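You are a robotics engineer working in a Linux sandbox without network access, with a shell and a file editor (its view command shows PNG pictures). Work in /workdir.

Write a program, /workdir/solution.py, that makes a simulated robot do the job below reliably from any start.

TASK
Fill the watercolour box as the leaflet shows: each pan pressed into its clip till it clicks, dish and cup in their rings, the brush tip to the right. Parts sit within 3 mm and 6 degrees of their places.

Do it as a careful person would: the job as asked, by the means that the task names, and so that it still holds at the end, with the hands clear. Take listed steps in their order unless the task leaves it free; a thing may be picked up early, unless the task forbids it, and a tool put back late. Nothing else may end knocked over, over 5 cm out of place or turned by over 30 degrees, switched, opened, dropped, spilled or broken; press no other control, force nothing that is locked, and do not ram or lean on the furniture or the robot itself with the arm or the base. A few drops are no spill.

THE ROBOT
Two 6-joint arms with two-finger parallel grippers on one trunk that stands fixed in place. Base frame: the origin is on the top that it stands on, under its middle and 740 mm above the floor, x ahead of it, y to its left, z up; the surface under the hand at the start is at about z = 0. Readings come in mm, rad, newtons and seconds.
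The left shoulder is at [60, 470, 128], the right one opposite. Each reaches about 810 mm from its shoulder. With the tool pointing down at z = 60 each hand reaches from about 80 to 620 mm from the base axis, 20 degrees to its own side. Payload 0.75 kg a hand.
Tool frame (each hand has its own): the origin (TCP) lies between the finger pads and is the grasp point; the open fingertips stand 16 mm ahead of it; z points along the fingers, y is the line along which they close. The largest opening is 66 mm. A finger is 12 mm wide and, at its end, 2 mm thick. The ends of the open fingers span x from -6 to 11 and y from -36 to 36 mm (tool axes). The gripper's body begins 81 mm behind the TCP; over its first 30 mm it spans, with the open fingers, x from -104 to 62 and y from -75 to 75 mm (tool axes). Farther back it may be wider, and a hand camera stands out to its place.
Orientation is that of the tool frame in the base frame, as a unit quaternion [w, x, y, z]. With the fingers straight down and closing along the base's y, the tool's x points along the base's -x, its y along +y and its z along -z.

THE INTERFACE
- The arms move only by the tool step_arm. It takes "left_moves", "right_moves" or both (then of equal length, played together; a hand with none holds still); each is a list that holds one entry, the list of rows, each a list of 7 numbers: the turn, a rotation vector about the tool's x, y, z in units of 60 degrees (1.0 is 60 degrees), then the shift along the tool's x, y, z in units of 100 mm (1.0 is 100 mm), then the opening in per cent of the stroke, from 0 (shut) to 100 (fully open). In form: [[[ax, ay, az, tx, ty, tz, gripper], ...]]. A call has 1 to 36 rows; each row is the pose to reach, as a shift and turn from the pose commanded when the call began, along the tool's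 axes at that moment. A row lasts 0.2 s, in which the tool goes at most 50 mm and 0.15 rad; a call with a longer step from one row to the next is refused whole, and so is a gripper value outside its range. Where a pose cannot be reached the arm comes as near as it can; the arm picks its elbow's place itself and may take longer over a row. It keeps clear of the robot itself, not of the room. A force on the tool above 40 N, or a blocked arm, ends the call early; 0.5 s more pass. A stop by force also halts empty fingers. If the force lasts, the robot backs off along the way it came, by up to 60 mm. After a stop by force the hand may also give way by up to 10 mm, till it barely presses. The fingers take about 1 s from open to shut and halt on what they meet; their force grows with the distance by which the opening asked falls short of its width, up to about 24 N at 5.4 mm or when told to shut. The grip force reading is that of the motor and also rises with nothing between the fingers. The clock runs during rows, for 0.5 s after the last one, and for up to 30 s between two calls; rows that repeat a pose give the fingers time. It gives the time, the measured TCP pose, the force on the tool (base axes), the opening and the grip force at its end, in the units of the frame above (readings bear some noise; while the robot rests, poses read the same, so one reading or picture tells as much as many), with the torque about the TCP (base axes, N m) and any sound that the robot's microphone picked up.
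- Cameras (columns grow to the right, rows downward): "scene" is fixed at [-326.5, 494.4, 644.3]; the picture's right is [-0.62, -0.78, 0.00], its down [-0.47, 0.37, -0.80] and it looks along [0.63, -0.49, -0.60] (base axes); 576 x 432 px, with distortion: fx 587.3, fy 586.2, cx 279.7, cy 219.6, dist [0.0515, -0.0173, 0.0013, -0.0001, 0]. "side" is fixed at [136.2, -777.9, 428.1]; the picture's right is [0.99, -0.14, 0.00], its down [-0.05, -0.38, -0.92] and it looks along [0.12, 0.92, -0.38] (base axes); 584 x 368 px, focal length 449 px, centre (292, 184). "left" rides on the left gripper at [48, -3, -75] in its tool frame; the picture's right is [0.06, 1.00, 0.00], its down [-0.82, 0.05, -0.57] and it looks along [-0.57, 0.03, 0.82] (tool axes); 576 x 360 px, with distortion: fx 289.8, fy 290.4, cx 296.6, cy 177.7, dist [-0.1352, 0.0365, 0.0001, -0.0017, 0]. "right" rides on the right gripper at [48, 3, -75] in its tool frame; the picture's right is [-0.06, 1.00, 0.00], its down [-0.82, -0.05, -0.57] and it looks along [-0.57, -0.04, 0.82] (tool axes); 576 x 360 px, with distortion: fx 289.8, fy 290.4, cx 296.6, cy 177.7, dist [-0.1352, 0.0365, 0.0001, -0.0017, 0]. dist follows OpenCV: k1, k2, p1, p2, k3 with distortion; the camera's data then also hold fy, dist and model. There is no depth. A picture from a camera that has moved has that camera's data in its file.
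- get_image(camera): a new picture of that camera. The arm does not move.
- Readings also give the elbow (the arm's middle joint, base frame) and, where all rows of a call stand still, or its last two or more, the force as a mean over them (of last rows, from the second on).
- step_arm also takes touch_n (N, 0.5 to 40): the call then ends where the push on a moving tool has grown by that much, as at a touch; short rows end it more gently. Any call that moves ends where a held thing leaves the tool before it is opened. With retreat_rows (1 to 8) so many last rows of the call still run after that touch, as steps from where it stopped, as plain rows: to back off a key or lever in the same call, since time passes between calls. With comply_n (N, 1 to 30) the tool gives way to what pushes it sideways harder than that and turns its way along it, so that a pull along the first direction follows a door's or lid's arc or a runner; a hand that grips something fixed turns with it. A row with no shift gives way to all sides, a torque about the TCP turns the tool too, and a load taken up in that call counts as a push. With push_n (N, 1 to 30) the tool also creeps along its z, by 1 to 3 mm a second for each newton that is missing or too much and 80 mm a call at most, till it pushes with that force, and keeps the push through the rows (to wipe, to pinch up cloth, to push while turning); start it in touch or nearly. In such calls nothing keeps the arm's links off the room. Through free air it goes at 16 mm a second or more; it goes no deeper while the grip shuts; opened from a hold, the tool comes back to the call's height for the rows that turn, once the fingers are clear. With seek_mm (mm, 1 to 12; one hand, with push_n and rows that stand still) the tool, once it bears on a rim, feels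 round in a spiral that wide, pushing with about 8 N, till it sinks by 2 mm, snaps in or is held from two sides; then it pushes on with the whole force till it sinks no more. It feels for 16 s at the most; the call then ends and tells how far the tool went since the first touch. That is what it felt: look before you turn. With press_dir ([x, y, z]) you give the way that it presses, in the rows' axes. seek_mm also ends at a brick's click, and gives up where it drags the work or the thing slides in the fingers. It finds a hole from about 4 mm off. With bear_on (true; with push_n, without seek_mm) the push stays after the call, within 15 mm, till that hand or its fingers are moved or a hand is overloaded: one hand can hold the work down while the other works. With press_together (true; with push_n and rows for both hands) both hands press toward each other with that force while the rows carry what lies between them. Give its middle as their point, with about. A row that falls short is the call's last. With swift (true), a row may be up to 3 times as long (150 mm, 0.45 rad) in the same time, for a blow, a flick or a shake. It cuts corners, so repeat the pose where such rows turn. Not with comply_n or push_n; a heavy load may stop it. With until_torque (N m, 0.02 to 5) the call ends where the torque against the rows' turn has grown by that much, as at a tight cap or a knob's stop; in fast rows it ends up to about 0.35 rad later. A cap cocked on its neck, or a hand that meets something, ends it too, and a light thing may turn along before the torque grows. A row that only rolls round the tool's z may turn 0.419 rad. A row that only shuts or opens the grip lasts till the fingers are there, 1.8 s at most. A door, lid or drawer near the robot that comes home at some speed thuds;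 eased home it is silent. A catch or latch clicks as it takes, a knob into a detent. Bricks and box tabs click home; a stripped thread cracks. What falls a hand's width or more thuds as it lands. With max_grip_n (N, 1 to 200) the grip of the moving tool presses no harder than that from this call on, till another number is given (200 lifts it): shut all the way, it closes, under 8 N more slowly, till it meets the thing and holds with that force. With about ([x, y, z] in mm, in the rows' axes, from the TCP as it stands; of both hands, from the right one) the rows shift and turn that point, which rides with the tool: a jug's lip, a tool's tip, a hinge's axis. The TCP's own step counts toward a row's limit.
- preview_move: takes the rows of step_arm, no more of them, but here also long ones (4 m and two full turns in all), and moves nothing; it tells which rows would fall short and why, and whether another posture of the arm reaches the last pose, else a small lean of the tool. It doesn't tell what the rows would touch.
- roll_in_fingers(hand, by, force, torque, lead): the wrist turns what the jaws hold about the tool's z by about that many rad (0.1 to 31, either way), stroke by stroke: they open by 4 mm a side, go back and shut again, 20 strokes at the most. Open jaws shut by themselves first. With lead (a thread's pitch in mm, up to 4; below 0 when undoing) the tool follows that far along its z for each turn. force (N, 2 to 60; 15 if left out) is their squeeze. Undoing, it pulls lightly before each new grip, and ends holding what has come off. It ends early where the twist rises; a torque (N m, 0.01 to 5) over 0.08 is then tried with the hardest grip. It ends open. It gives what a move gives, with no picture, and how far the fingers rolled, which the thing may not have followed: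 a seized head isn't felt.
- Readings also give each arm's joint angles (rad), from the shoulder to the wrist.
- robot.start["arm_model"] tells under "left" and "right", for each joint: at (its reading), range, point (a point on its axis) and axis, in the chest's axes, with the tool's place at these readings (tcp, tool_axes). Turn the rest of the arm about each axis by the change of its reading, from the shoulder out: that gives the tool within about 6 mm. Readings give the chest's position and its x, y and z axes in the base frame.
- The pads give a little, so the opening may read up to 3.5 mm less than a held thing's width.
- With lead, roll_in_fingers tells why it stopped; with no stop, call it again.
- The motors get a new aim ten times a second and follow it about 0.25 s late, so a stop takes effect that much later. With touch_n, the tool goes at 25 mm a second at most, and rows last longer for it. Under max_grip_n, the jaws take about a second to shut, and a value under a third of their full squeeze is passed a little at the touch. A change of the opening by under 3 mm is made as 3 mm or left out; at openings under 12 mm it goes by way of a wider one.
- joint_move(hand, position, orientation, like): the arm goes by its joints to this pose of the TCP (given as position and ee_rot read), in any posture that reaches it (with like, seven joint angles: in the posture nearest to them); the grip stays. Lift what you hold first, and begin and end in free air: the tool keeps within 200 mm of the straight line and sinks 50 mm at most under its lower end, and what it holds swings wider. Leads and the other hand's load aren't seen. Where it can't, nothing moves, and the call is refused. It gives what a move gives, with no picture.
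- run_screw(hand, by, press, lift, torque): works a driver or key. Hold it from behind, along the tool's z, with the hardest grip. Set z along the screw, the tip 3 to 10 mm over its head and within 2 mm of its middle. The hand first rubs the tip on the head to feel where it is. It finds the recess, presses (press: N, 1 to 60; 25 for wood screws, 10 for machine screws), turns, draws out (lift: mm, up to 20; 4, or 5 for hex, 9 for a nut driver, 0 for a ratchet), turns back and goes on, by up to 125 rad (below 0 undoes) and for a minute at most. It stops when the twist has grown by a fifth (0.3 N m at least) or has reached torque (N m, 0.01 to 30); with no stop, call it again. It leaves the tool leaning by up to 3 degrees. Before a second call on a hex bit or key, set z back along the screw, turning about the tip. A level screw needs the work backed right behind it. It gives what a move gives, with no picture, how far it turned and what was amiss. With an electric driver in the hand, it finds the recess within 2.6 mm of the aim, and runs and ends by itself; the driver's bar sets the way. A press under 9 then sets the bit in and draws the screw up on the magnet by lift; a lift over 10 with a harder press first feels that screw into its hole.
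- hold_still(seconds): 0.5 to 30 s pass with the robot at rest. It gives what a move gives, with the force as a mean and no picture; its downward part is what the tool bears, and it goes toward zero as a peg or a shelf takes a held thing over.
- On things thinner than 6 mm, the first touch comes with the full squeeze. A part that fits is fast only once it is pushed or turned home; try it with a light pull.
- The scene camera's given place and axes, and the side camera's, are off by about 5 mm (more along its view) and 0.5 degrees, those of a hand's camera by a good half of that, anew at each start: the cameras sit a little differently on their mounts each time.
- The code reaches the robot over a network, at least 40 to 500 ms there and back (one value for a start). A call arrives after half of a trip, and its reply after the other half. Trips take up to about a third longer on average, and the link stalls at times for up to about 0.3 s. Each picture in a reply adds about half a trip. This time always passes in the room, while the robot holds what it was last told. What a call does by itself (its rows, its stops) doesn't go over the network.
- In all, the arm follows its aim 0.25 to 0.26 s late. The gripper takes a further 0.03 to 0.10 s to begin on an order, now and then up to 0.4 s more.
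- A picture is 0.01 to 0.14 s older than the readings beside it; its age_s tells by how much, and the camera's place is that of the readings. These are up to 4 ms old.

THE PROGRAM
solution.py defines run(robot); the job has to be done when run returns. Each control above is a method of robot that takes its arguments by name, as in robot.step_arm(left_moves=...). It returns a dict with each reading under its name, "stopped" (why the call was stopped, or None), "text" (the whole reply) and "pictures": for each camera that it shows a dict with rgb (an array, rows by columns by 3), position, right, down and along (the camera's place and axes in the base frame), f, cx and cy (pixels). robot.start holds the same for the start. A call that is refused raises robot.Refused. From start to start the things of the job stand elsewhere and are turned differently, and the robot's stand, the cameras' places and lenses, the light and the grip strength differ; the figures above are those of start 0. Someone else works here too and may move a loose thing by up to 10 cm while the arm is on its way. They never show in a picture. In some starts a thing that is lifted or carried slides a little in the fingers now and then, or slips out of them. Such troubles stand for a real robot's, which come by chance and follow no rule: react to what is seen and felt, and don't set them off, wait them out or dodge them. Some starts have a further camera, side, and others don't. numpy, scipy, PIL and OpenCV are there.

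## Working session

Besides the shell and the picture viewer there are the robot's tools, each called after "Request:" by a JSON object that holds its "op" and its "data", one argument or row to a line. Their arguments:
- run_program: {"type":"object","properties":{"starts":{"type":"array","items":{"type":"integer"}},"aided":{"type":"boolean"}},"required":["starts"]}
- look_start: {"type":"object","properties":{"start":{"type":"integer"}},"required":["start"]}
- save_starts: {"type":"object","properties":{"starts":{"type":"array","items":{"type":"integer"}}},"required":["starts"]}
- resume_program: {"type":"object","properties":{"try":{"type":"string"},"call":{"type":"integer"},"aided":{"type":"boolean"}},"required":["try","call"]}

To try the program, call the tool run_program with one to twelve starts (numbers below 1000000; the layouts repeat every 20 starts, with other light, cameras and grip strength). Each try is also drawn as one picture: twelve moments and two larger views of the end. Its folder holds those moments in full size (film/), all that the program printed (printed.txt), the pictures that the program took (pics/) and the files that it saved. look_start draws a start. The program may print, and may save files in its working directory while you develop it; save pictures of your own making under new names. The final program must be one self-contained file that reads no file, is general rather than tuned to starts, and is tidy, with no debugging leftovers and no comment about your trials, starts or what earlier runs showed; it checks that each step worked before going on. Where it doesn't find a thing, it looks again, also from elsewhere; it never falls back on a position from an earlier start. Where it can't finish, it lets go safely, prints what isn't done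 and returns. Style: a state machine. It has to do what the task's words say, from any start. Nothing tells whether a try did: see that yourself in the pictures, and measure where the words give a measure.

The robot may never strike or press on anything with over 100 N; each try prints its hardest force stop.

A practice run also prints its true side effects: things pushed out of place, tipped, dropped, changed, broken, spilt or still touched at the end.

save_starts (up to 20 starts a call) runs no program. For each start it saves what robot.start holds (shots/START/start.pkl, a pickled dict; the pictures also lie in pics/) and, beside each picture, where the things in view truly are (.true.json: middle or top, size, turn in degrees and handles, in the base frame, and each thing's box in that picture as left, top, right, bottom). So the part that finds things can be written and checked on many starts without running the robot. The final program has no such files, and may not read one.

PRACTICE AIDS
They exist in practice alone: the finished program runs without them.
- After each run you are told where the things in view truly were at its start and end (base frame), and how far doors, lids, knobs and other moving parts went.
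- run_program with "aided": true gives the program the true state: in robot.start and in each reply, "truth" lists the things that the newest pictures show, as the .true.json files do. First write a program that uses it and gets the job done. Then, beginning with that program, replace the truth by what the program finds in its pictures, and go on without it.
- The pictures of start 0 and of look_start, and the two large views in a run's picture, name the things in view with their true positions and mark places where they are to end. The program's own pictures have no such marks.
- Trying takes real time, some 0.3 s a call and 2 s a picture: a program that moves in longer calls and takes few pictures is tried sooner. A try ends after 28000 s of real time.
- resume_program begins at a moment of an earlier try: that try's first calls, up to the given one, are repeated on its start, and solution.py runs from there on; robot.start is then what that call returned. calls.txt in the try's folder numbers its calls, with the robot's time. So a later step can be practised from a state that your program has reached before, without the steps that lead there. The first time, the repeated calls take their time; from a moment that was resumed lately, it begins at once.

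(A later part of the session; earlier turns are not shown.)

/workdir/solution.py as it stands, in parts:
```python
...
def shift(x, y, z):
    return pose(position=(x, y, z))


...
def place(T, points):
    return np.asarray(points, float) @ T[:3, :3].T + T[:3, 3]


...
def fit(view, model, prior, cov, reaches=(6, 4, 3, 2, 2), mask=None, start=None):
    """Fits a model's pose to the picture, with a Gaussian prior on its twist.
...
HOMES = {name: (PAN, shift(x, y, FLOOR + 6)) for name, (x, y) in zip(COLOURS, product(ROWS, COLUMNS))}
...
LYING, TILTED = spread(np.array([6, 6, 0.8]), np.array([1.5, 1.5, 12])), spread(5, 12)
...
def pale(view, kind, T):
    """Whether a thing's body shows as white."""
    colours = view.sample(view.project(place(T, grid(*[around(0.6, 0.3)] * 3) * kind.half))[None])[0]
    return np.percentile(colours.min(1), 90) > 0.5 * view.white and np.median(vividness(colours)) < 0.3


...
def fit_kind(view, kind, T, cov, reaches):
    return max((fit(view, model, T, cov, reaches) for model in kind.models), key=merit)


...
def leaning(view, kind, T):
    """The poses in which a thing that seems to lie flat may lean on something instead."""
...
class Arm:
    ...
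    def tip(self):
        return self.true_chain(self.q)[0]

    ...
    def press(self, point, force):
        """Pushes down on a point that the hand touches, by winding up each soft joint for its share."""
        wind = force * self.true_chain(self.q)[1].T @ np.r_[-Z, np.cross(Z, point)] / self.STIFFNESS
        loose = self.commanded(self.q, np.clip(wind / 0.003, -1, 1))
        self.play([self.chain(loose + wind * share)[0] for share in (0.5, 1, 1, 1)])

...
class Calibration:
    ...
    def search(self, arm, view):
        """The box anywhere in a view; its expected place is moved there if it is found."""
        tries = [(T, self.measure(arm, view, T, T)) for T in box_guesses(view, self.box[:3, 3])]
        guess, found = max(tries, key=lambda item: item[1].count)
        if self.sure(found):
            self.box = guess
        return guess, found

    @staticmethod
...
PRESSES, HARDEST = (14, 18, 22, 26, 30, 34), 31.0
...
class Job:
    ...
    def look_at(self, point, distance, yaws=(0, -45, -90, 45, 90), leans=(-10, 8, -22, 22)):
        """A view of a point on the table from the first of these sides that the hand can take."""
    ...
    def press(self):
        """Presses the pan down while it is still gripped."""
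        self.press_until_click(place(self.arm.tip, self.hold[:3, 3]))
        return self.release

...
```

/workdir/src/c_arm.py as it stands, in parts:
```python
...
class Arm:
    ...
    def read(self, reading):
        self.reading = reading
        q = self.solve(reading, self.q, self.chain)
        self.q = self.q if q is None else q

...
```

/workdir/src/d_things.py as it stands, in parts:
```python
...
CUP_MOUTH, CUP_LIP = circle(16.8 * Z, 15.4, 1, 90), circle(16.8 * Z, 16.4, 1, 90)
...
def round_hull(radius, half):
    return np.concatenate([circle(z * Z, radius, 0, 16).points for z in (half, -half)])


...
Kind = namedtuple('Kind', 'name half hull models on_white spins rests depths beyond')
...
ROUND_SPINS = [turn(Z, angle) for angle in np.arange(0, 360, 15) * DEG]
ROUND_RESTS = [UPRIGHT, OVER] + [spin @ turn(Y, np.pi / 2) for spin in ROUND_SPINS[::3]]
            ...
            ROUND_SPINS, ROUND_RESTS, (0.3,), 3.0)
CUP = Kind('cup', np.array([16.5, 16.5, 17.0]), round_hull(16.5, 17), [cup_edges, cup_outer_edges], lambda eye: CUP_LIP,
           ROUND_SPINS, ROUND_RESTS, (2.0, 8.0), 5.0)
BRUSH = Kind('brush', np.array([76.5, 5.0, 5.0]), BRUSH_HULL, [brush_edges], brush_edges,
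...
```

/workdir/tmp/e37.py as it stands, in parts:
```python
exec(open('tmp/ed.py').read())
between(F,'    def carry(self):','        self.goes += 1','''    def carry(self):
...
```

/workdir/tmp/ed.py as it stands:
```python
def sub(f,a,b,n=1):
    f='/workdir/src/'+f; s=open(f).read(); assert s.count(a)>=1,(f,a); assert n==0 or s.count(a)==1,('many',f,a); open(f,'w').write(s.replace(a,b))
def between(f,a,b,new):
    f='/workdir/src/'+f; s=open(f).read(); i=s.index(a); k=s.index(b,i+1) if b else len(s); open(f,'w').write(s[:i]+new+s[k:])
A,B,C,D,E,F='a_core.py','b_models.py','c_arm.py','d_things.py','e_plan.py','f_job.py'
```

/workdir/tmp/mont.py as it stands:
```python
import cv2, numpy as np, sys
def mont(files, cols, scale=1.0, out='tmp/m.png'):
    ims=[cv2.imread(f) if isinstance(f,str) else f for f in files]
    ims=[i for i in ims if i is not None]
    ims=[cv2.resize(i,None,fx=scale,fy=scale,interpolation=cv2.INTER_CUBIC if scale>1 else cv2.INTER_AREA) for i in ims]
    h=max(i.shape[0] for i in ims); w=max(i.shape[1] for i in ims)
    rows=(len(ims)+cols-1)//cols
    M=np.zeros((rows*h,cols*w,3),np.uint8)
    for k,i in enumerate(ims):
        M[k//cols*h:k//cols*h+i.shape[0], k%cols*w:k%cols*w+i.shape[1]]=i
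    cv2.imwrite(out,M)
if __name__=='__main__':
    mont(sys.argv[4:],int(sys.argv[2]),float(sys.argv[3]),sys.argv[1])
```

```bash
cd /workdir && sed -n 1,290p src/f_job.py
```

```text
# ---------------------------------------------------------------- the job

# Views of the box for calibration: the point aimed at, yaw, lean and distance, for the left arm.
CALIBRATION_VIEWS = [((0, 100), -90, 25, 300), ((0, 30), -90, 15, 200), ((0, 60), -160, 0, 200),
                     ((0, 50), 0, 0, 190), ((0, 60), 45, -20, 220), ((0, 40), 90, -20, 170),
                     ((20, -10), 90, -25, 150)]
# Points aimed at to look over an arm's side of the table; the later ones only while something is missing.
SURVEY = [(x, 240) for x in (90, 195, 300, 405)]
SURVEY_FURTHER = [(x, y) for y, xs in ((90, (450, 350, 250, 150)), (350, (150, 250, 350, 450)),
                                       (-80, (430, 130))) for x in xs]
# Points in the box, and the yaws from which to look at them for a thing that has gone missing.
SURVEY_BOX = [(-40, 0, 0), (30, 0, 0), (0, 45, -90), (0, -45, 90)]
HOVER, CLOSE = 30.0, 8.5
IN_HAND = spread(np.array([1.0, 0.6, 0.8]), np.array([1.5, 2.5, 1.5]))
IN_PLACE = spread(1.5, np.array([1.0, 1.0, 3.0]))
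ON_RING = spread(np.array([2.0, 2.0, 1.5]), np.array([7.0, 7.0, 1.0]))
ASKEW = [UPRIGHT] + [shift(0, 0, 2.4) @ turn(spin[:3, 0], 10 * DEG) for spin in ROUND_SPINS[::4]]
PRESSES, HARDEST = (14, 18, 22, 26, 30, 34), 31.0
TRIES = 20


class Job:
    """The state machine: each state is a method that returns the next one."""

    def __init__(self, robot):
        self.robot = robot
        self.arms = [Arm(robot, 'left'), Arm(robot, 'right')]
        self.calibration = Calibration(self.arms)
        self.table = Table(self.calibration)
        self.arm, self.parked, self.calibrated = self.arms[0], set(), set()
        self.box_known = False
        self.tries, self.passed_over, self.second_round = Counter(), [], False
        self.name = self.thing = self.plan = None
        self.gripped = self.hold = self.box_seen = None
        self.placing, self.goes, self.top_presses = False, 0, 0

    def run(self):
        state, troubles = self.choose, 0
        while state is not None:
            note('==', state.__name__, self.name)  #D
            try:
                state = state()
            except (Trouble, self.robot.Refused, np.linalg.LinAlgError) as trouble:
                print(f'{self.name or "preparing"}: {trouble}')
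                note('TROUBLE', trouble)  #D
                if isinstance(trouble, OutOfReach) or state == self.grip:
                    self.table.shunned.append(self.arm.goal)
                troubles += 1
                state = self.recover if troubles < 30 else self.give_up if troubles < 33 else None
        undone = [name for name in HOMES if name not in self.table.seated]
        print('Not done: ' + ', '.join(undone) if undone else 'The box is filled.')

    # helpers

    @property
    def side(self):
        return 1 if self.arm is self.arms[0] else -1

    @property
    def handy_arms(self):
        """Both arms, first that on the side where the thing in turn belongs."""
        return self.arms if HOMES[self.name][0] is PAN else self.arms[::-1]

    def travel(self, goal):
        held = None if self.hold is None else place(self.hold, self.thing.kind.hull)
        self.parked.discard(self.arm)
        self.arm.resume()
        self.arm.move(*self.table.route(self.arm, goal, held))

    def park(self):
        if self.arm not in self.parked:
            self.arm.opening = FULL_OPENING
            self.travel(downward((250, 420 * self.side, 200)))
            self.parked.add(self.arm)

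    def use(self, arm):
        if arm is not self.arm:
            self.park()
            self.arm = arm

    def look_at(self, point, distance, yaws=(0, -45, -90, 45, 90), leans=(-10, 8, -22, 22)):
        """A view of a point on the table from the first of these sides that the hand can take."""
        if self.hold is None:
            self.arm.opening = FULL_OPENING
        for yaw, lean in product(yaws, leans):
            T = self.arm.aimed((*point[:2], FLOOR), yaw * self.side * DEG, lean * DEG, distance)
            if self.table.ease(self.arm, T, FULL_OPENING, None) > 0.1:
                self.travel(T)
                return self.arm.look()
        return None

    def notice(self, view, expected=None, trusted=False, inside=()):
        """Takes what a view shows into the list of loose things; a trusted thing that fits has no rival."""
        if view is None:
            return []
        kinds = [kind for name, (kind, _) in HOMES.items() if name not in self.table.seated]
        again = list(filter(None, [expected and found_again(view, self.table, expected)]))
        sure = [thing for thing in again
                if trusted and (thing.score > 0.8 or expected.side_views and expected.score > 0.9)]
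        found = sifted(again + find_things(view, self.table, kinds, sure, inside))
        for thing in found:  #D
            note('   saw', thing.kind.name, tw(thing.T), round(thing.score, 2), thing.paint)  #D
        self.table.loose = sifted(self.table.loose + found)
        return found

    def looks_in_box(self, point=None):
        """The looks by which the thing in turn is sought in the box, if that point is there.
        Empty clips look like white pans."""
        if point is not None and not self.table.in_box(point):
            return ()
        return ANY_LOOK if HOMES[self.name][0] is DISH else COLOURED

    def candidates(self, kinds):
        return [thing for thing in self.table.loose
                if thing.kind in kinds and not any(thing.is_at(spot) for spot in self.passed_over)]

    def identify(self, name):
        """The loose thing of that name, or else a pan whose paint doesn't show."""
        things = self.candidates([HOMES[name][0]])
        painted = [thing for thing in things if thing.paint is not None]
        if painted:
            pans = painted + [thing for thing in self.table.seated.values() if thing.kind is PAN]
            index = name_colours([pan.paint for pan in pans]).get(name, len(pans))
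            if index < len(painted):
                return painted[index]
        return max((thing for thing in things if thing.paint is None), key=lambda t: t.quality, default=None)

    def missing(self, kinds):
        """Whether the thing in turn is still to be found; at the outset, any of these kinds."""
        wanted = sum(kind in kinds for name, (kind, _) in HOMES.items() if name not in self.table.seated)
        return self.identify(self.name) is None if self.name else wanted > len(self.candidates(kinds))

    def holding(self):
        return self.plan.width - 5 < self.arm.width < self.plan.width + 3

    def see_held(self, view):
        """Measures how the thing sits in the fingers; it may have slid since it was gripped."""
        edges, expected = self.thing.kind.on_white, self.arm.tip @ self.gripped
        axes = pose(self.gripped[:3, :3])
        found = fit(view, edges, expected, turned(IN_HAND, axes))
        if found.score < 0.8:
            slides = grid(around(9, 1), [0], around(9, 1.5), [0], around(30, 6) * DEG, [0]) @ adjoint(axes)
            slid = fit(view, edges, sweep([view], edges, expected, slides), turned(4 * IN_HAND, axes))
            if slid.score > found.score + 0.15 and slid.count > 1.25 * found.count:
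                found, self.gripped = slid, inv(self.arm.tip) @ slid.T
        note('   held', tw(inv(self.arm.tip) @ found.T @ inv(self.plan.hold)), round(found.score, 2), found.count)  #D
        if not self.holding() or found.score < 0.4:
            raise Trouble('it is not in the fingers as it was gripped')
        self.hold = inv(self.arm.tip) @ found.T

    def see_box(self, view, reach, more=()):
        """Measures the box's pose in this view, near where it was seen last; says if it is there."""
        box = self.box_seen
        bodies = self.table.seated_hulls(box) + [thing.hull for thing in self.table.loose] + list(more)
        mask = view.covering(bodies, 4)
        cov = spread(reach / 3, 0.1 + reach / 10)
        shifts = grid(around(reach, 0.75), around(reach, 0.75), [0], [0], [0], around(reach, 2) * DEG / 4)
        starts = box, sweep([view], box_edges, box, shifts, mask=mask)
        found = max((fit(view, box_edges, box, cov, (4, 3, 2, 2), mask, T) for T in starts),
                    key=lambda found: found.count / (1 + (np.hypot(*(found.T - box)[:2, 3]) / 7) ** 2))
        note('   box', tw(inv(box) @ found.T), round(found.score, 2), found.count)  #D
        if found.score < 0.54 * self.arm.clarity or found.count < 40:
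            return False
        self.box_seen = found.T
        return True

    def see_both(self, reach):
        """Measures the held thing and the box in one picture; says if the box is there."""
        view = self.arm.look()
        self.see_held(view)
        return self.see_box(view, reach, [place(self.arm.tip @ self.hold, self.thing.kind.hull)])

    def tip_for(self, *offset):
        """The tip's pose that has the held thing that far from its place, in the box's axes."""
        return self.box_seen @ shift(*offset) @ self.plan.goal @ inv(self.hold)

    def off_goal(self):
        """Where the held thing is from its goal, in the box's axes."""
        return place(inv(self.box_seen) @ self.arm.tip, self.hold[:3, 3]) - self.plan.goal[:3, 3]

    def at_home(self, view, name):
        """Whether a view shows that thing in its place; the cup may also stand askew on its ring."""
        kind, home = HOMES[name][0], self.box_seen @ HOMES[name][1]
        mask = view.covering([place(self.box_seen @ HOMES[other][1], thing.kind.hull)
                              for other, thing in self.table.seated.items() if other != name], 1)
        starts, doubt = (ASKEW, ON_RING) if kind is CUP else ([UPRIGHT], IN_PLACE)
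        found = max((fit(view, kind.models[0], home, doubt, mask=mask, start=home @ T) for T in starts), key=merit)
        top = shift(*kind.half * Z)
        off = untwist(inv(home @ top) @ found.T @ top)
        note('   home', name, tw(twist(off)), round(found.score, 2), found.count)  #D
        colours = end_seen(view, kind, found.T)[1]
        if kind is CUP and (colours is None or vividness(np.median(colours, axis=0)) < 0.4):
            return False
        least, leeway = (0.4, 2.5) if kind is PAN else (0.62, 2.0)
        return (found.score > least and np.linalg.norm(off[:3] * [1, 1, 0.7]) < leeway
                and np.linalg.norm(off[3:]) < 6 * DEG)

    def stays_home(self, name, lead):
        """Whether slanting views from several sides show a thing in its place, by so many more than don't."""
        votes = 0
        for yaw in (-60, -150, 30):
            if -2 < votes < lead:
                view = self.look_at(place(self.table.box, HOMES[name][1][:3, 3]), 170, (yaw, yaw + 30), (8, 0))
                self.box_seen = self.table.box
                if view and self.see_box(view, 6):
                    votes += 1 if self.at_home(view, name) else -1
        return votes > 0

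    def press_until_click(self, point):
        """Presses harder and harder; it ends early if the hand sinks further than a clip would let it."""
        lowest = self.arm.tip[2, 3] - 3.5
        for force in PRESSES:
            if not self.arm.clicked and self.arm.tip[2, 3] > lowest and np.linalg.norm(self.arm.force) < HARDEST:
                self.arm.press(point, force)
                note('   press', force, self.arm.tip[:3, 3], self.arm.force)  #D

    def lower_and_let_go(self):
        """Lowers the held thing onto what is under it, lets go and draws back."""
        arm, solids = self.arm, self.table.floors() + self.table.obstacles()
        hull = place(arm.tip @ self.hold, self.thing.kind.hull)
        gap = next(gap for gap in np.arange(0, 900, 0.5) if distances(hull - gap * Z, solids).min() < 0.8)
        low = shift(0, 0, -gap) @ arm.tip
        arm.move(raised(low, 8), pace=10)
        arm.move(low, pace=2, hold=1)
        self.hold = None
        arm.grip(self.plan.opening)
        arm.move(raised(arm.tip, HOVER), pace=10)

    # states

    def find_box(self):
        """Finds the box from above, wherever it is."""
        for x, y, yaw in ((250, 20, -70), (300, -40, -100), (200, 60, -30), (250, 120, -70), (330, 60, 0)):
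            view = self.look_at((x, y * self.side - 40), 340, (yaw,), (12, 0, 24))
            if view is not None:
                if self.box_known:
                    self.calibration.loosen(30, 15)
                _, found = self.calibration.search(self.arm, view)
                note('   search', tw(found.T), found.score, found.count)  #D
                if self.calibration.sure(found):
                    self.calibration.update(self.arm, found)
                    self.box_known = True
                    return self.choose if self.hold is None else self.carry
        if self.box_known:
            raise Trouble('the box is not to be seen')
        print('The box is not to be seen.')
        return self.give_up

    def calibrate(self):
        """Learns the arm's errors from views of the box."""
        self.use(next(arm for arm in reversed(self.arms) if arm not in self.calibrated))
        if not self.box_known:
            return self.find_box
        views, scores = [], []
        first = [((0, 20), -70, 12, 340)] if self.calibrated else []
        for (x, y), yaw, lean, distance in first + CALIBRATION_VIEWS:
            view = self.look_at(place(self.table.box, (x, y * self.side, 0)), distance, (yaw,), (lean,))
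            found = view and self.calibration.track(self.arm, view)
            note('   cal', found and (found.score, found.count))  #D
            if found and self.calibration.sure(found):
                self.calibration.update(self.arm, found)
                view.T = self.arm.tip @ self.arm.mount
                views.append(view)
                scores.append(found.score)
        if len(views) < 4:
            self.box_known = False
            raise Trouble('the box showed in too few views')
        self.calibrated.add(self.arm)
        self.arm.clarity = np.median(scores)
        self.table.views += views[2:]
        return self.survey

    def survey(self):
        """Looks over the arm's side of the table, and further while something is missing."""
        kinds = [PAN] if self.side > 0 else [DISH, CUP, BRUSH]
        views = [self.look_at((x, y * self.side), 275) for x, y in SURVEY]
        views = [view for view in views if view is not None]
        if self.name is None or self.table.board is None:
            self.table.views += views
            self.table.find_board_and_leaflet()
            note('   board', tw(self.table.board), 'leaflet', tw(self.table.leaflet), 'box', tw(self.table.box))  #D
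        self.table.loose = [thing for thing in self.table.loose if thing.kind not in kinds]
        for view in views:
            self.notice(view)
        box_views = []
        for x, y, yaw in SURVEY_BOX if self.name else ():
            if not box_views or self.missing(kinds):
                box_views.append(self.look_at(place(self.table.box, (x, y, 0)), 200, (yaw, yaw + 45, yaw - 45)))
```

```bash
cd /workdir && sed -n 291,545p src/f_job.py; cat dev/hook.py
```

```text
                self.notice(box_views[-1], inside=self.looks_in_box())
        for x, y in SURVEY_FURTHER:
            if self.missing(kinds):
                self.notice(self.look_at((x, y * self.side), 240))
        for view in box_views:
            if self.missing(kinds):
                self.notice(view, inside=ANY_LOOK)
        return self.choose

    def choose(self):
        """Takes the next thing in the leaflet's order."""
        if len(self.calibrated) < len(self.arms):
            return self.calibrate
        todo = [name for name in HOMES if name not in self.table.seated and self.tries[name] < TRIES]
        if not todo:
            return self.inspect
        self.name = todo[0]
        self.thing = thing = self.identify(self.name)
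        self.tries[self.name] += 1 if thing else TRIES // 5
        if thing is None:
            self.use(self.handy_arms[0])
            return self.survey
        self.table.loose = [other for other in self.table.loose
                            if other is thing or not (other.blank and self.table.in_box(other.middle))]
        plain = (thing.kind is not BRUSH and thing.known and thing.T[2, 2] > 0.99
                 and not self.table.uneven(thing.kind, thing.middle))
        return self.plan_grip if plain or thing.side_views is not None else self.examine

    def examine(self):
        """Takes a slanting look at a thing whose height or top a view from above leaves in doubt."""
        self.use(self.handy_arms[0])
        doubted = self.thing
        across = doubted.T[:3, 2 if abs(doubted.T[2, 2]) < 0.7 else 1]
        yaws = heading(-across) / DEG * self.side + np.array([0, 180, 40, -40, 140, -140])
        view = self.look_at(doubted.middle, 175, yaws, (15, 5))
        doubted.side_views = []
        if view is not None:
            self.table.loose.remove(doubted)
            for thing in self.notice(view, doubted, inside=self.looks_in_box(doubted.middle)):
                thing.side_views = [view] if thing.is_at(doubted.middle) else None
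            doubted.quality = 0.0
            self.table.loose = sifted(self.table.loose + [doubted])
        return self.choose

    def plan_grip(self):
        """Plans the way into the box; failing that, a way to lay the thing down more handily.
        A cup that may stand askew is first stood on the board."""
        thing, home = self.thing, HOMES[self.name][1]
        askew = thing.kind is CUP and self.table.uneven(CUP, thing.middle)
        for arm in self.handy_arms:
            self.plan = (thing.known and not askew and plan_into_box(self.table, arm, thing, home)
                         or plan_set_down(self.table, arm, thing))
            if self.plan is not None:
                note('   plan', arm.side, tw(thing.T), 'pick', self.plan.pick[:3, 2], 'hold', tw(self.plan.hold), self.plan.opening, tw(self.plan.goal), self.plan.into_box)  #D
                self.use(arm)
                return self.approach
        if not self.table.shunned:
            print(f'{self.name}: there is no way to grip it where it lies')
            self.passed_over.append(thing.middle)
        self.table.shunned = []
        return self.choose

    def approach(self):
        """Hovers over the thing and measures it again; it may have been moved."""
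        planned, plan = self.thing, self.plan
        self.arm.opening = plan.opening
        self.travel(raised(plan.pick, HOVER))
        self.table.loose.remove(planned)
        view = self.arm.look()
        for thing in self.notice(view, planned, True, self.looks_in_box(planned.middle)):
            if thing.kind is planned.kind and thing.is_at(planned.middle) and thing in self.table.loose:
                thing.paint = planned.paint if thing.paint is None else thing.paint
                thing.side_views = planned.side_views
                if thing.side_views:
                    thing.T = triangulated(self.table, thing, [view, *thing.side_views])
                    note('   tri', tw(thing.T))  #D
                picks = [thing.T @ spin @ inv(plan.hold) for spin in thing.kind.spins]
                pick = min(picks, key=lambda T: np.linalg.norm(untwist(inv(plan.pick) @ T)[3:]))
                change = untwist(inv(plan.pick) @ pick)
                note('   hover', tw(twist(change)))  #D
                if (np.linalg.norm(change[:3]) < 10 and np.linalg.norm(change[3:]) < 14 * DEG
                        and (not plan.into_box or self.identify(self.name) is thing)
                        and self.table.ease(self.arm, pick, plan.opening, thing) >= 0):
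                    self.thing, self.plan = thing, plan._replace(pick=pick)
                    return self.grip
        return self.choose

    def grip(self):
        arm, plan = self.arm, self.plan
        arm.reach(raised(plan.pick, 12), 3.0, 4.0, pace=10)
        arm.reach(plan.pick, 2.0, 1.2, pace=6, moves=6)
        hold = inv(arm.tip) @ plan.pick @ plan.hold
        arm.grip(0)
        note('   grip', arm.width, arm.force)  #D
        self.table.loose.remove(self.thing)
        if not self.holding():
            raise Trouble('the fingers closed wrongly on it')
        self.gripped = self.hold = pose(plan.hold[:3, :3], hold[:3, 3] * [1, 0, 1])
        self.goes = 0
        arm.move(raised(arm.tip, 16), pace=8)
        return self.carry if plan.into_box else self.set_down

    def set_down(self):
        """Puts the held thing on the board, and looks how it has come to lie."""
        self.travel(raised(self.plan.goal @ inv(self.plan.hold), HOVER))
        if not self.holding():
            raise Trouble('it has left the fingers')
        self.lower_and_let_go()
        return self.look_around

    def carry(self):
        """Brings the held thing over its place and measures both."""
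        self.box_seen, self.placing = self.table.box, False
        self.travel(self.tip_for(0, 0, HOVER))
        if not self.see_both(6):
            self.tries[self.name] += 2
            return self.find_box if self.tries[self.name] < TRIES else self.give_up
        return self.insert

    def insert(self):
        """Lowers the thing into its place, and tries again where it lands on an edge.
        Nothing guides the brush along its length, so that is measured again as it touches down."""
        arm, aim, guided = self.arm, np.zeros(2), self.thing.kind is not BRUSH
        self.placing, self.top_presses, arm.clicked = True, 0, False
        for leeway in (0.8, 1.1, 1.5):
            arm.reach(self.tip_for(0, 0, CLOSE), 1.5, 2.5, pace=10)
            self.see_both(2)
            note('   off', self.off_goal())  #D
            if np.hypot(*self.off_goal()[:2]) > 1.0:
                arm.reach(self.tip_for(0, 0, CLOSE - 1.5), 1.0, 2.5, moves=4)
            arm.move(self.tip_for(*aim, -0.5), pace=2, hold=1)
            if guided:
                arm.press(place(arm.tip, self.hold[:3, 3]), 5)
            else:
                note('   blind', self.off_goal(), arm.force)  #D
                self.see_both(2)
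            off = self.off_goal()
            note('   down', off, arm.force)  #D
            if arm.clicked or off[2] < 2.6 and np.hypot(*off[:2]) < 2.7 and (guided or abs(off[1]) < leeway):
                return self.press if self.thing.kind is PAN else self.release
            aim = np.clip(aim - 0.5 * off[:2], -1.5, 1.5)
        self.goes += 1
        if self.goes == 2:
            raise Trouble('it does not go into its place')
        arm.move(raised(arm.tip, 16), pace=8)
        self.placing = False
        return self.find_box

    def press(self):
        """Presses the pan down while it is still gripped."""
        self.press_until_click(place(self.arm.tip, self.hold[:3, 3]))
        return self.release

    def release(self):
        """Lets go; a pan is kept pressed meanwhile, or the fingers would pull it out of its clip."""
        self.arm.press(place(self.arm.tip, self.hold[:3, 3]), 7 if self.thing.kind is PAN else 0)
        self.hold = None
        self.arm.grip(self.plan.width + 8)
        return self.check

    def check(self):
        """Draws back and checks that the thing is in its place, and that a pan has clicked."""
        arm, thing, home = self.arm, self.thing, self.box_seen @ self.plan.goal
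        arm.reach(at_least(arm.tip, home[2, 3] + thing.kind.half[2] + 18), 12, 9, pace=10, moves=4)
        arm.grip(self.plan.opening)
        view = arm.look()
        self.see_box(view, 4, [place(home, thing.kind.hull)])
        x, y, _ = self.box_seen[:3, 3]
        self.calibration.box = shift(x, y, self.table.box[2, 3]) @ turn(Z, heading(self.box_seen[:3, 0]))
        in_place = thing.kind is PAN and self.at_home(view, self.name)
        if arm.clicked if thing.kind is PAN else self.stays_home(self.name, 2):
            self.table.seated[self.name] = thing
        elif in_place and self.top_presses < 2:
            return self.press_on_top
        else:
            print(f'{self.name}: it is not seated yet')
            thing.T, thing.quality = self.box_seen @ self.plan.goal, 0.0
            for found in self.notice(view, thing, in_place, self.looks_in_box()):
                found.side_views = [] if in_place and found.is_at(thing.middle) else None
        self.placing = False
        return self.choose

    def press_on_top(self):
        """Presses with the fingertips on a pan that lies in its clip but hasn't clicked."""
        arm, home = self.arm, self.box_seen @ self.plan.goal
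        axes, top = (home @ inv(self.plan.hold))[:3, :3], place(home, PAINT * Z)
        tip = pose(axes, top + 5 * np.sign(axes[2, 0]) * axes[:, 0])
        self.top_presses += 1
        arm.grip(14)
        arm.reach(raised(tip, 7), 1.5, 2.5)
        arm.move(tip, pace=2, hold=1)
        self.press_until_click(top)
        return self.check

    def recover(self):
        """Backs off upward; a thing that is still held, and not by a clip, is then put down on the board."""
        arm = self.arm
        if self.hold is None or not self.holding() or (self.placing and arm.clicked):
            self.hold = None
            arm.grip(min(FULL_OPENING, max(arm.opening, arm.width + 8)))
        with suppress(OutOfReach):
            arm.play([shift(0, 0, rise * (arm.tip[2, 3] < 120)) @ arm.command for rise in (10, 25, 40)])
        arm.in_step = False
        arm.resume()
        if self.hold is None:
            return self.check if self.placing else self.look_around
        self.placing, self.thing.T = False, arm.tip @ self.hold
        lean = tipping(self.thing.kind, inv(self.hold), 0)[0]
        goal = set_down_pose(self.table, arm, self.thing, self.hold, lean, self.plan.opening)
        if goal is None:
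            self.lower_and_let_go()
            return self.look_around
        self.plan = self.plan._replace(goal=goal, hold=self.hold, into_box=False)
        return self.set_down

    def look_around(self):
        """Looks under the hand for the thing in turn, if its place is no longer known."""
        if self.thing is not None and self.thing not in self.table.loose:
            self.thing, point = None, self.arm.tip[:3, 3]
            for k, yaws in enumerate(((0, -45, 45), (-110, -70, -150), (110, 70, 150))):
                if k == 0 or self.identify(self.name) is None:
                    self.notice(self.look_at(point, 200, yaws), inside=self.looks_in_box())
        return self.choose

    def inspect(self):
        """Looks at the things that no clip holds; what has left its place is fetched again."""
        doubted = [name for name, thing in self.table.seated.items()
                   if thing.kind is not PAN and not self.stays_home(name, 1)]
        for name in doubted:
            print(f'{name}: it has left its place')
            del self.table.seated[name]
            self.tries[name] += TRIES // 4
        if len(self.table.seated) < len(HOMES) and not (doubted or self.second_round):
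            self.tries, self.passed_over, self.second_round = Counter(), [], True
            return self.choose
        return self.choose if doubted else self.finish

    def give_up(self):
        if self.hold is not None:
            self.lower_and_let_go()
        return self.finish

    def finish(self):
        self.park()
        return None


def run(robot):
    Job(robot).run()


# ---- development harness (not part of the final program)
import pickle as _pickle, traceback as _tb, time as _time
_LOG=[]; _DBG=[]; _STATE={}
np.set_printoptions(suppress=True,linewidth=220,precision=2)
def tw(T): return (untwist(T)*[1,1,1,57.3,57.3,57.3]).round(2)
def note(*a):
    s=f"[{len(_LOG)} t={_STATE.get('clock',0)}] "+' '.join(str(round(x,2)) if isinstance(x,float) else str(x) for x in a); _DBG.append(s)
    if _STATE.get('echo'): print(s)
class _Logged:
    def __init__(s,robot):
        s._r=robot; s.start=robot.start; s.Refused=robot.Refused; s.old=[]; s.true={}
        if RESUME:
            s.start,old=_pickle.load(open(f'/workdir/runs/{RESUME[0]}/log.pkl','rb')); s.old=old[:RESUME[1]]
        _STATE['start']=s.start
    def track(s,name,kw,r):
        if isinstance(r,tuple): return
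        for side in('left','right'):
            if name=='joint_move' and kw['hand']==side: s.true[side]=pose(from_quaternion(kw['orientation']),kw['position'])
            if name=='step_arm' and side+'_moves' in kw and side in s.true:
                x=np.array(kw[side+'_moves'][0][-1]); s.true[side]=s.true[side]@twist(np.r_[x[3:6]*100,x[:3]*60*DEG])
                if r['stopped']: s.true[side]=pose(from_quaternion(r[side+'_ee_rot']),r[side+'_position'])
    def fix(s,name,kw):
        for side in list(s.true):
            if name=='joint_move' and kw['hand']==side: del s.true[side]
            elif name=='step_arm' and side+'_moves' in kw:
                D=inv(s.true.pop(side))@_ARMS[side].command; rows=[]
                for x in np.array(kw[side+'_moves'][0]):
                    y=untwist(D@twist(np.r_[x[3:6]*100,x[:3]*60*DEG])); rows.append([float(v) for v in(*(y[3:]/(60*DEG)),*(y[:3]/100),x[6])])
                kw[side+'_moves']=[rows]; note('resumed',side,tw(D))
    def __getattr__(s,name):
        def call(**kw):
            if len(_LOG)>CAP+(RESUME[1] if RESUME else 0): raise RuntimeError('call cap')
            try:
                if s.old:
                    n,kw,r=s.old.pop(0); assert n==name,('replay diverged',len(_LOG),n,name); s.track(n,kw,r)
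                    if isinstance(r,tuple): raise s._r.Refused(r[1])
                else:
                    s.fix(name,kw); r=getattr(s._r,name)(**kw)
            except s._r.Refused as e:
                _LOG.append((name,kw,('refused',str(e)))); note('REFUSED',name,e); raise
            _LOG.append((name,kw,r)); _STATE['clock']=r.get('clock',_STATE.get('clock')); 
            if 'truth' in r and r['truth']: _STATE['truth']=r['truth']
            for l in r['text'].split('\n'):
                if l and not l.startswith(('left_','right_','left joints','right joints','chest','clock','stops so')) and name!='get_image' and name!='preview_move': note('  text:',l[:200])
            return r
        return call
_run=run; _ARMS={}; _init=Arm.__init__
def _reg(s,robot,side): _init(s,robot,side); _ARMS[side]=s
Arm.__init__=_reg
RESUME=None; CAP=720
def run(robot):
    try: _run(_Logged(robot))
    except Exception:
        note(_tb.format_exc()); print(_tb.format_exc()[-900:])
    finally:
        if not _STATE.get('replay'):
            _pickle.dump((_STATE['start'],_LOG),open('log.pkl','wb')); open('dbg.txt','w').write('\n'.join(_DBG)+'\n')
```

```bash
cd /workdir && cp -r src src_old8 && python3 - <<'EOF'
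exec(open('tmp/ed.py').read())
sub(D,"""CUP = Kind('cup', np.array([16.5, 16.5, 17.0]), round_hull(16.5, 17), [cup_edges, cup_outer_edges], lambda eye: CUP_LIP,
           ROUND_SPINS, ROUND_RESTS, (2.0, 8.0), 5.0)""","""CUP = Kind('cup', np.array([16.5, 16.5, 17.0]), round_hull(16.5, 17), [cup_edges, cup_outer_edges],
           lambda eye: CUP_LIP, ROUND_SPINS, ROUND_RESTS, (2.0, 8.0), 5.0)""")
EOF
cat > final.sh <<'EOF'
#!/bin/bash
# the clean program: the sources without their debugging lines
cd /workdir
cat src/a_core.py src/b_models.py src/d_things.py src/c_arm.py src/e_plan.py src/f_job.py | grep -v '#D *$' > solution.py
python3 -c "import solution" && wc -l solution.py
EOF
chmod +x final.sh && ./final.sh
grep -n 'note(\|tw(\|#D\|pickle\|open(' solution.py
awk 'length>110{print FILENAME": "FNR": "length}' solution.py
python3 -m pyflakes solution.py 2>&1 | head; python3 -m pycodestyle --max-line-length=115 solution.py 2>&1 | head
python3 - <<'EOF'
import ast,re,collections
src=open('/workdir/solution.py').read()
t=ast.parse(src)
defs=[]
for n in ast.walk(t):
    if isinstance(n,(ast.FunctionDef,ast.ClassDef)): defs.append(n.name)
for n in t.body:
    if isinstance(n,ast.Assign):
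        for x in ast.walk(n):
            if isinstance(x,ast.Name) and isinstance(x.ctx,ast.Store): defs.append(x.id)
    if isinstance(n,(ast.Import,ast.ImportFrom)):
        defs+= [a.asname or a.name for a in n.names]
c=collections.Counter(re.findall(r'\w+',src))
print('once:',[d for d in defs if c[d]<2])
st=collections.Counter(); ld=collections.Counter()
for n in ast.walk(t):
    if isinstance(n,ast.Attribute):
        (st if isinstance(n.ctx,ast.Store) else ld)[n.attr]+=1
print('attrs never read:',[a for a in st if not ld[a]])
# unused locals / args
for f in ast.walk(t):
    if isinstance(f,ast.FunctionDef):
        s={x.id for x in ast.walk(f) if isinstance(x,ast.Name) and isinstance(x.ctx,ast.Store)}|{a.arg for a in f.args.args}
        l={x.id for x in ast.walk(f) if isinstance(x,ast.Name) and isinstance(x.ctx,ast.Load)}
        u=s-l-{'_','self'}
        if u: print(f.name,u)
EOF
```

```text
1922 solution.py
solution.py: 728: 114
solution.py: 753: 112
solution.py: 761: 113
solution.py: 1180: 111
solution.py: 1584: 115
solution.py: 1599: 111
solution.py: 1609: 113
solution.py: 1680: 112
python3.13: No module named pyflakes
python3.13: No module named pycodestyle
once: []
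attrs never read: []
board_edges {'eye'}
leaflet_edges {'eye'}
```

```bash
cd /workdir && for n in 728 753 761 1180 1584 1599 1609 1680; do sed -n "${n}p" solution.py; done; grep -n "\.search(" -r src dev tmp/*.py | head
```

```text
    """Whether a tilt that a picture suggests can be real: it takes a step, and the cup's outline doesn't tell."""
        tilted = max((fit_kind(view, kind, T, TILTED, (5,) + reaches[1:]) for T in leaning(view, kind, best.T)),
    if best.score < least or best.count < (0.55 if blank else 0.35) * whole or blank and not pale(view, kind, T):
            self.robot_parts += [(shift(*arm.shoulder[:2], 0), half) for half in ((90, 90, 20), (68, 68, 150))]
        found = max((fit(view, kind.models[0], home, doubt, mask=mask, start=home @ T) for T in starts), key=merit)
                view = self.look_at(place(self.table.box, HOMES[name][1][:3, 3]), 170, (yaw, yaw + 30), (8, 0))
            if not self.arm.clicked and self.arm.tip[2, 3] > lowest and np.linalg.norm(self.arm.force) < HARDEST:
                box_views.append(self.look_at(place(self.table.box, (x, y, 0)), 200, (yaw, yaw + 45, yaw - 45)))
src/f_job.py:240:                _, found = self.calibration.search(self.arm, view)
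dev/e4.py:13:        g,f=C.search(a,v) if first else (None,C.track(a,v)); first=False
dev/e5.py:15:    a.move(a.aimed((250,-20,16),-70*DEG,12*DEG,340)); g,f=C.search(a,a.look()); C.update(a,f)
dev/e6.py:15:    a.move(a.aimed((250,-20,16),-70*DEG,12*DEG,340)); g,f=C.search(a,a.look()); C.update(a,f)
tmp/h1.py:16:            if first: g,f=C.search(a,v)
tmp/lib.py:23:                v=a.look(); seen[a.side]+=1; f=C.search(a,v)[1] if first else C.track(a,v); first=False
tmp/sol15.py:1544:                _, found = self.calibration.search(self.arm, view)
tmp/sol16.py:1603:                _, found = self.calibration.search(self.arm, view)
tmp/solx.py:1597:                _, found = self.calibration.search(self.arm, view)
tmp/t3.py:7:        if re.search('reach|text: (?!heard)|==',l): continue
```

```bash
cd /workdir && python3 - <<'EOF'
exec(open('tmp/ed.py').read())
sub(D,'''    """Whether a tilt that a picture suggests can be real: it takes a step, and the cup's outline doesn't tell."""''',
      '''    """Whether a tilt in a picture can be real: it takes a step, and the cup's outline doesn't tell."""''')
sub(D,'''        tilted = max((fit_kind(view, kind, T, TILTED, (5,) + reaches[1:]) for T in leaning(view, kind, best.T)),
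                     key=rating)
''','''        fits = [fit_kind(view, kind, T, TILTED, (5,) + reaches[1:]) for T in leaning(view, kind, best.T)]
        tilted = max(fits, key=rating)
''')
sub(D,'''    if best.score < least or best.count < (0.55 if blank else 0.35) * whole or blank and not pale(view, kind, T):
''','''    enough = best.score >= least and best.count >= (0.55 if blank else 0.35) * whole
    if not enough or blank and not pale(view, kind, T):
''')
sub(E,'''            self.robot_parts += [(shift(*arm.shoulder[:2], 0), half) for half in ((90, 90, 20), (68, 68, 150))]
''','''            foot = shift(*arm.shoulder[:2], 0)
            self.robot_parts += [(foot, (90, 90, 20)), (foot, (68, 68, 150))]
''')
sub(F,'''        found = max((fit(view, kind.models[0], home, doubt, mask=mask, start=home @ T) for T in starts), key=merit)
        top = shift(*kind.half * Z)
''','''        fits = [fit(view, kind.models[0], home, doubt, mask=mask, start=home @ T) for T in starts]
        found, top = max(fits, key=merit), shift(*kind.half * Z)
''')
sub(F,'''                view = self.look_at(place(self.table.box, HOMES[name][1][:3, 3]), 170, (yaw, yaw + 30), (8, 0))
''','''                view = self.look_at((self.table.box @ HOMES[name][1])[:3, 3], 170, (yaw, yaw + 30), (8, 0))
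''')
sub(F,'''        lowest = self.arm.tip[2, 3] - 3.5
        for force in PRESSES:
            if not self.arm.clicked and self.arm.tip[2, 3] > lowest and np.linalg.norm(self.arm.force) < HARDEST:
                self.arm.press(point, force)
''','''        arm, lowest = self.arm, self.arm.tip[2, 3] - 3.5
        for force in PRESSES:
            if not arm.clicked and arm.tip[2, 3] > lowest and np.linalg.norm(arm.force) < HARDEST:
                arm.press(point, force)
''')
sub(F,'''                box_views.append(self.look_at(place(self.table.box, (x, y, 0)), 200, (yaw, yaw + 45, yaw - 45)))
''','''                point = place(self.table.box, (x, y, 0))
                box_views.append(self.look_at(point, 200, (yaw, yaw + 45, yaw - 45)))
''')
sub(C,'''        return guess, found
''','''        return found
''')
sub(F,"_, found = self.calibration.search","found = self.calibration.search")
sub('tmp/lib.py',"C.search(a,v)[1]","C.search(a,v)")
EOF
./final.sh; awk 'length>110{print FILENAME": "FNR": "length}' solution.py; cp solution.py tmp/final_a.py
```

```text
1925 solution.py
Traceback (most recent call last):
  File "<stdin>", line 42, in <module>
  File "<string>", line 2, in sub
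FileNotFoundError: [Errno 2] No such file or directory: '/workdir/src/tmp/lib.py'
```

```bash
cd /workdir && sed -i 's/C.search(a,v)\[1\]/C.search(a,v)/' tmp/lib.py && grep -n "C.search" tmp/lib.py && diff src_old8/f_job.py src/f_job.py | head -60 && head -12 solution.py && tail -5 solution.py
```

```text
23:                v=a.look(); seen[a.side]+=1; f=C.search(a,v) if first else C.track(a,v); first=False
189,190c189,190
<         found = max((fit(view, kind.models[0], home, doubt, mask=mask, start=home @ T) for T in starts), key=merit)
<         top = shift(*kind.half * Z)
---
>         fits = [fit(view, kind.models[0], home, doubt, mask=mask, start=home @ T) for T in starts]
>         found, top = max(fits, key=merit), shift(*kind.half * Z)
205c205
<                 view = self.look_at(place(self.table.box, HOMES[name][1][:3, 3]), 170, (yaw, yaw + 30), (8, 0))
---
>                 view = self.look_at((self.table.box @ HOMES[name][1])[:3, 3], 170, (yaw, yaw + 30), (8, 0))
213c213
<         lowest = self.arm.tip[2, 3] - 3.5
---
>         arm, lowest = self.arm, self.arm.tip[2, 3] - 3.5
215,216c215,216
<             if not self.arm.clicked and self.arm.tip[2, 3] > lowest and np.linalg.norm(self.arm.force) < HARDEST:
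<                 self.arm.press(point, force)
---
>             if not arm.clicked and arm.tip[2, 3] > lowest and np.linalg.norm(arm.force) < HARDEST:
>                 arm.press(point, force)
240c240
<                 _, found = self.calibration.search(self.arm, view)
---
>                 found = self.calibration.search(self.arm, view)
290c290,291
<                 box_views.append(self.look_at(place(self.table.box, (x, y, 0)), 200, (yaw, yaw + 45, yaw - 45)))
---
>                 point = place(self.table.box, (x, y, 0))
>                 box_views.append(self.look_at(point, 200, (yaw, yaw + 45, yaw - 45)))
"""Fill the watercolour box: ten pans, the dish, the cup and the brush.

Lengths are in mm, poses are 4 x 4 matrices in the base frame, and a twist is a
shift and a rotation vector. The hand cameras measure each thing against a model
of its edges; the box doubles as the target on which the arms are calibrated.
"""
import re
from collections import Counter, namedtuple
from contextlib import suppress
from copy import copy
from itertools import product

        return None


def run(robot):
    Job(robot).run()
```

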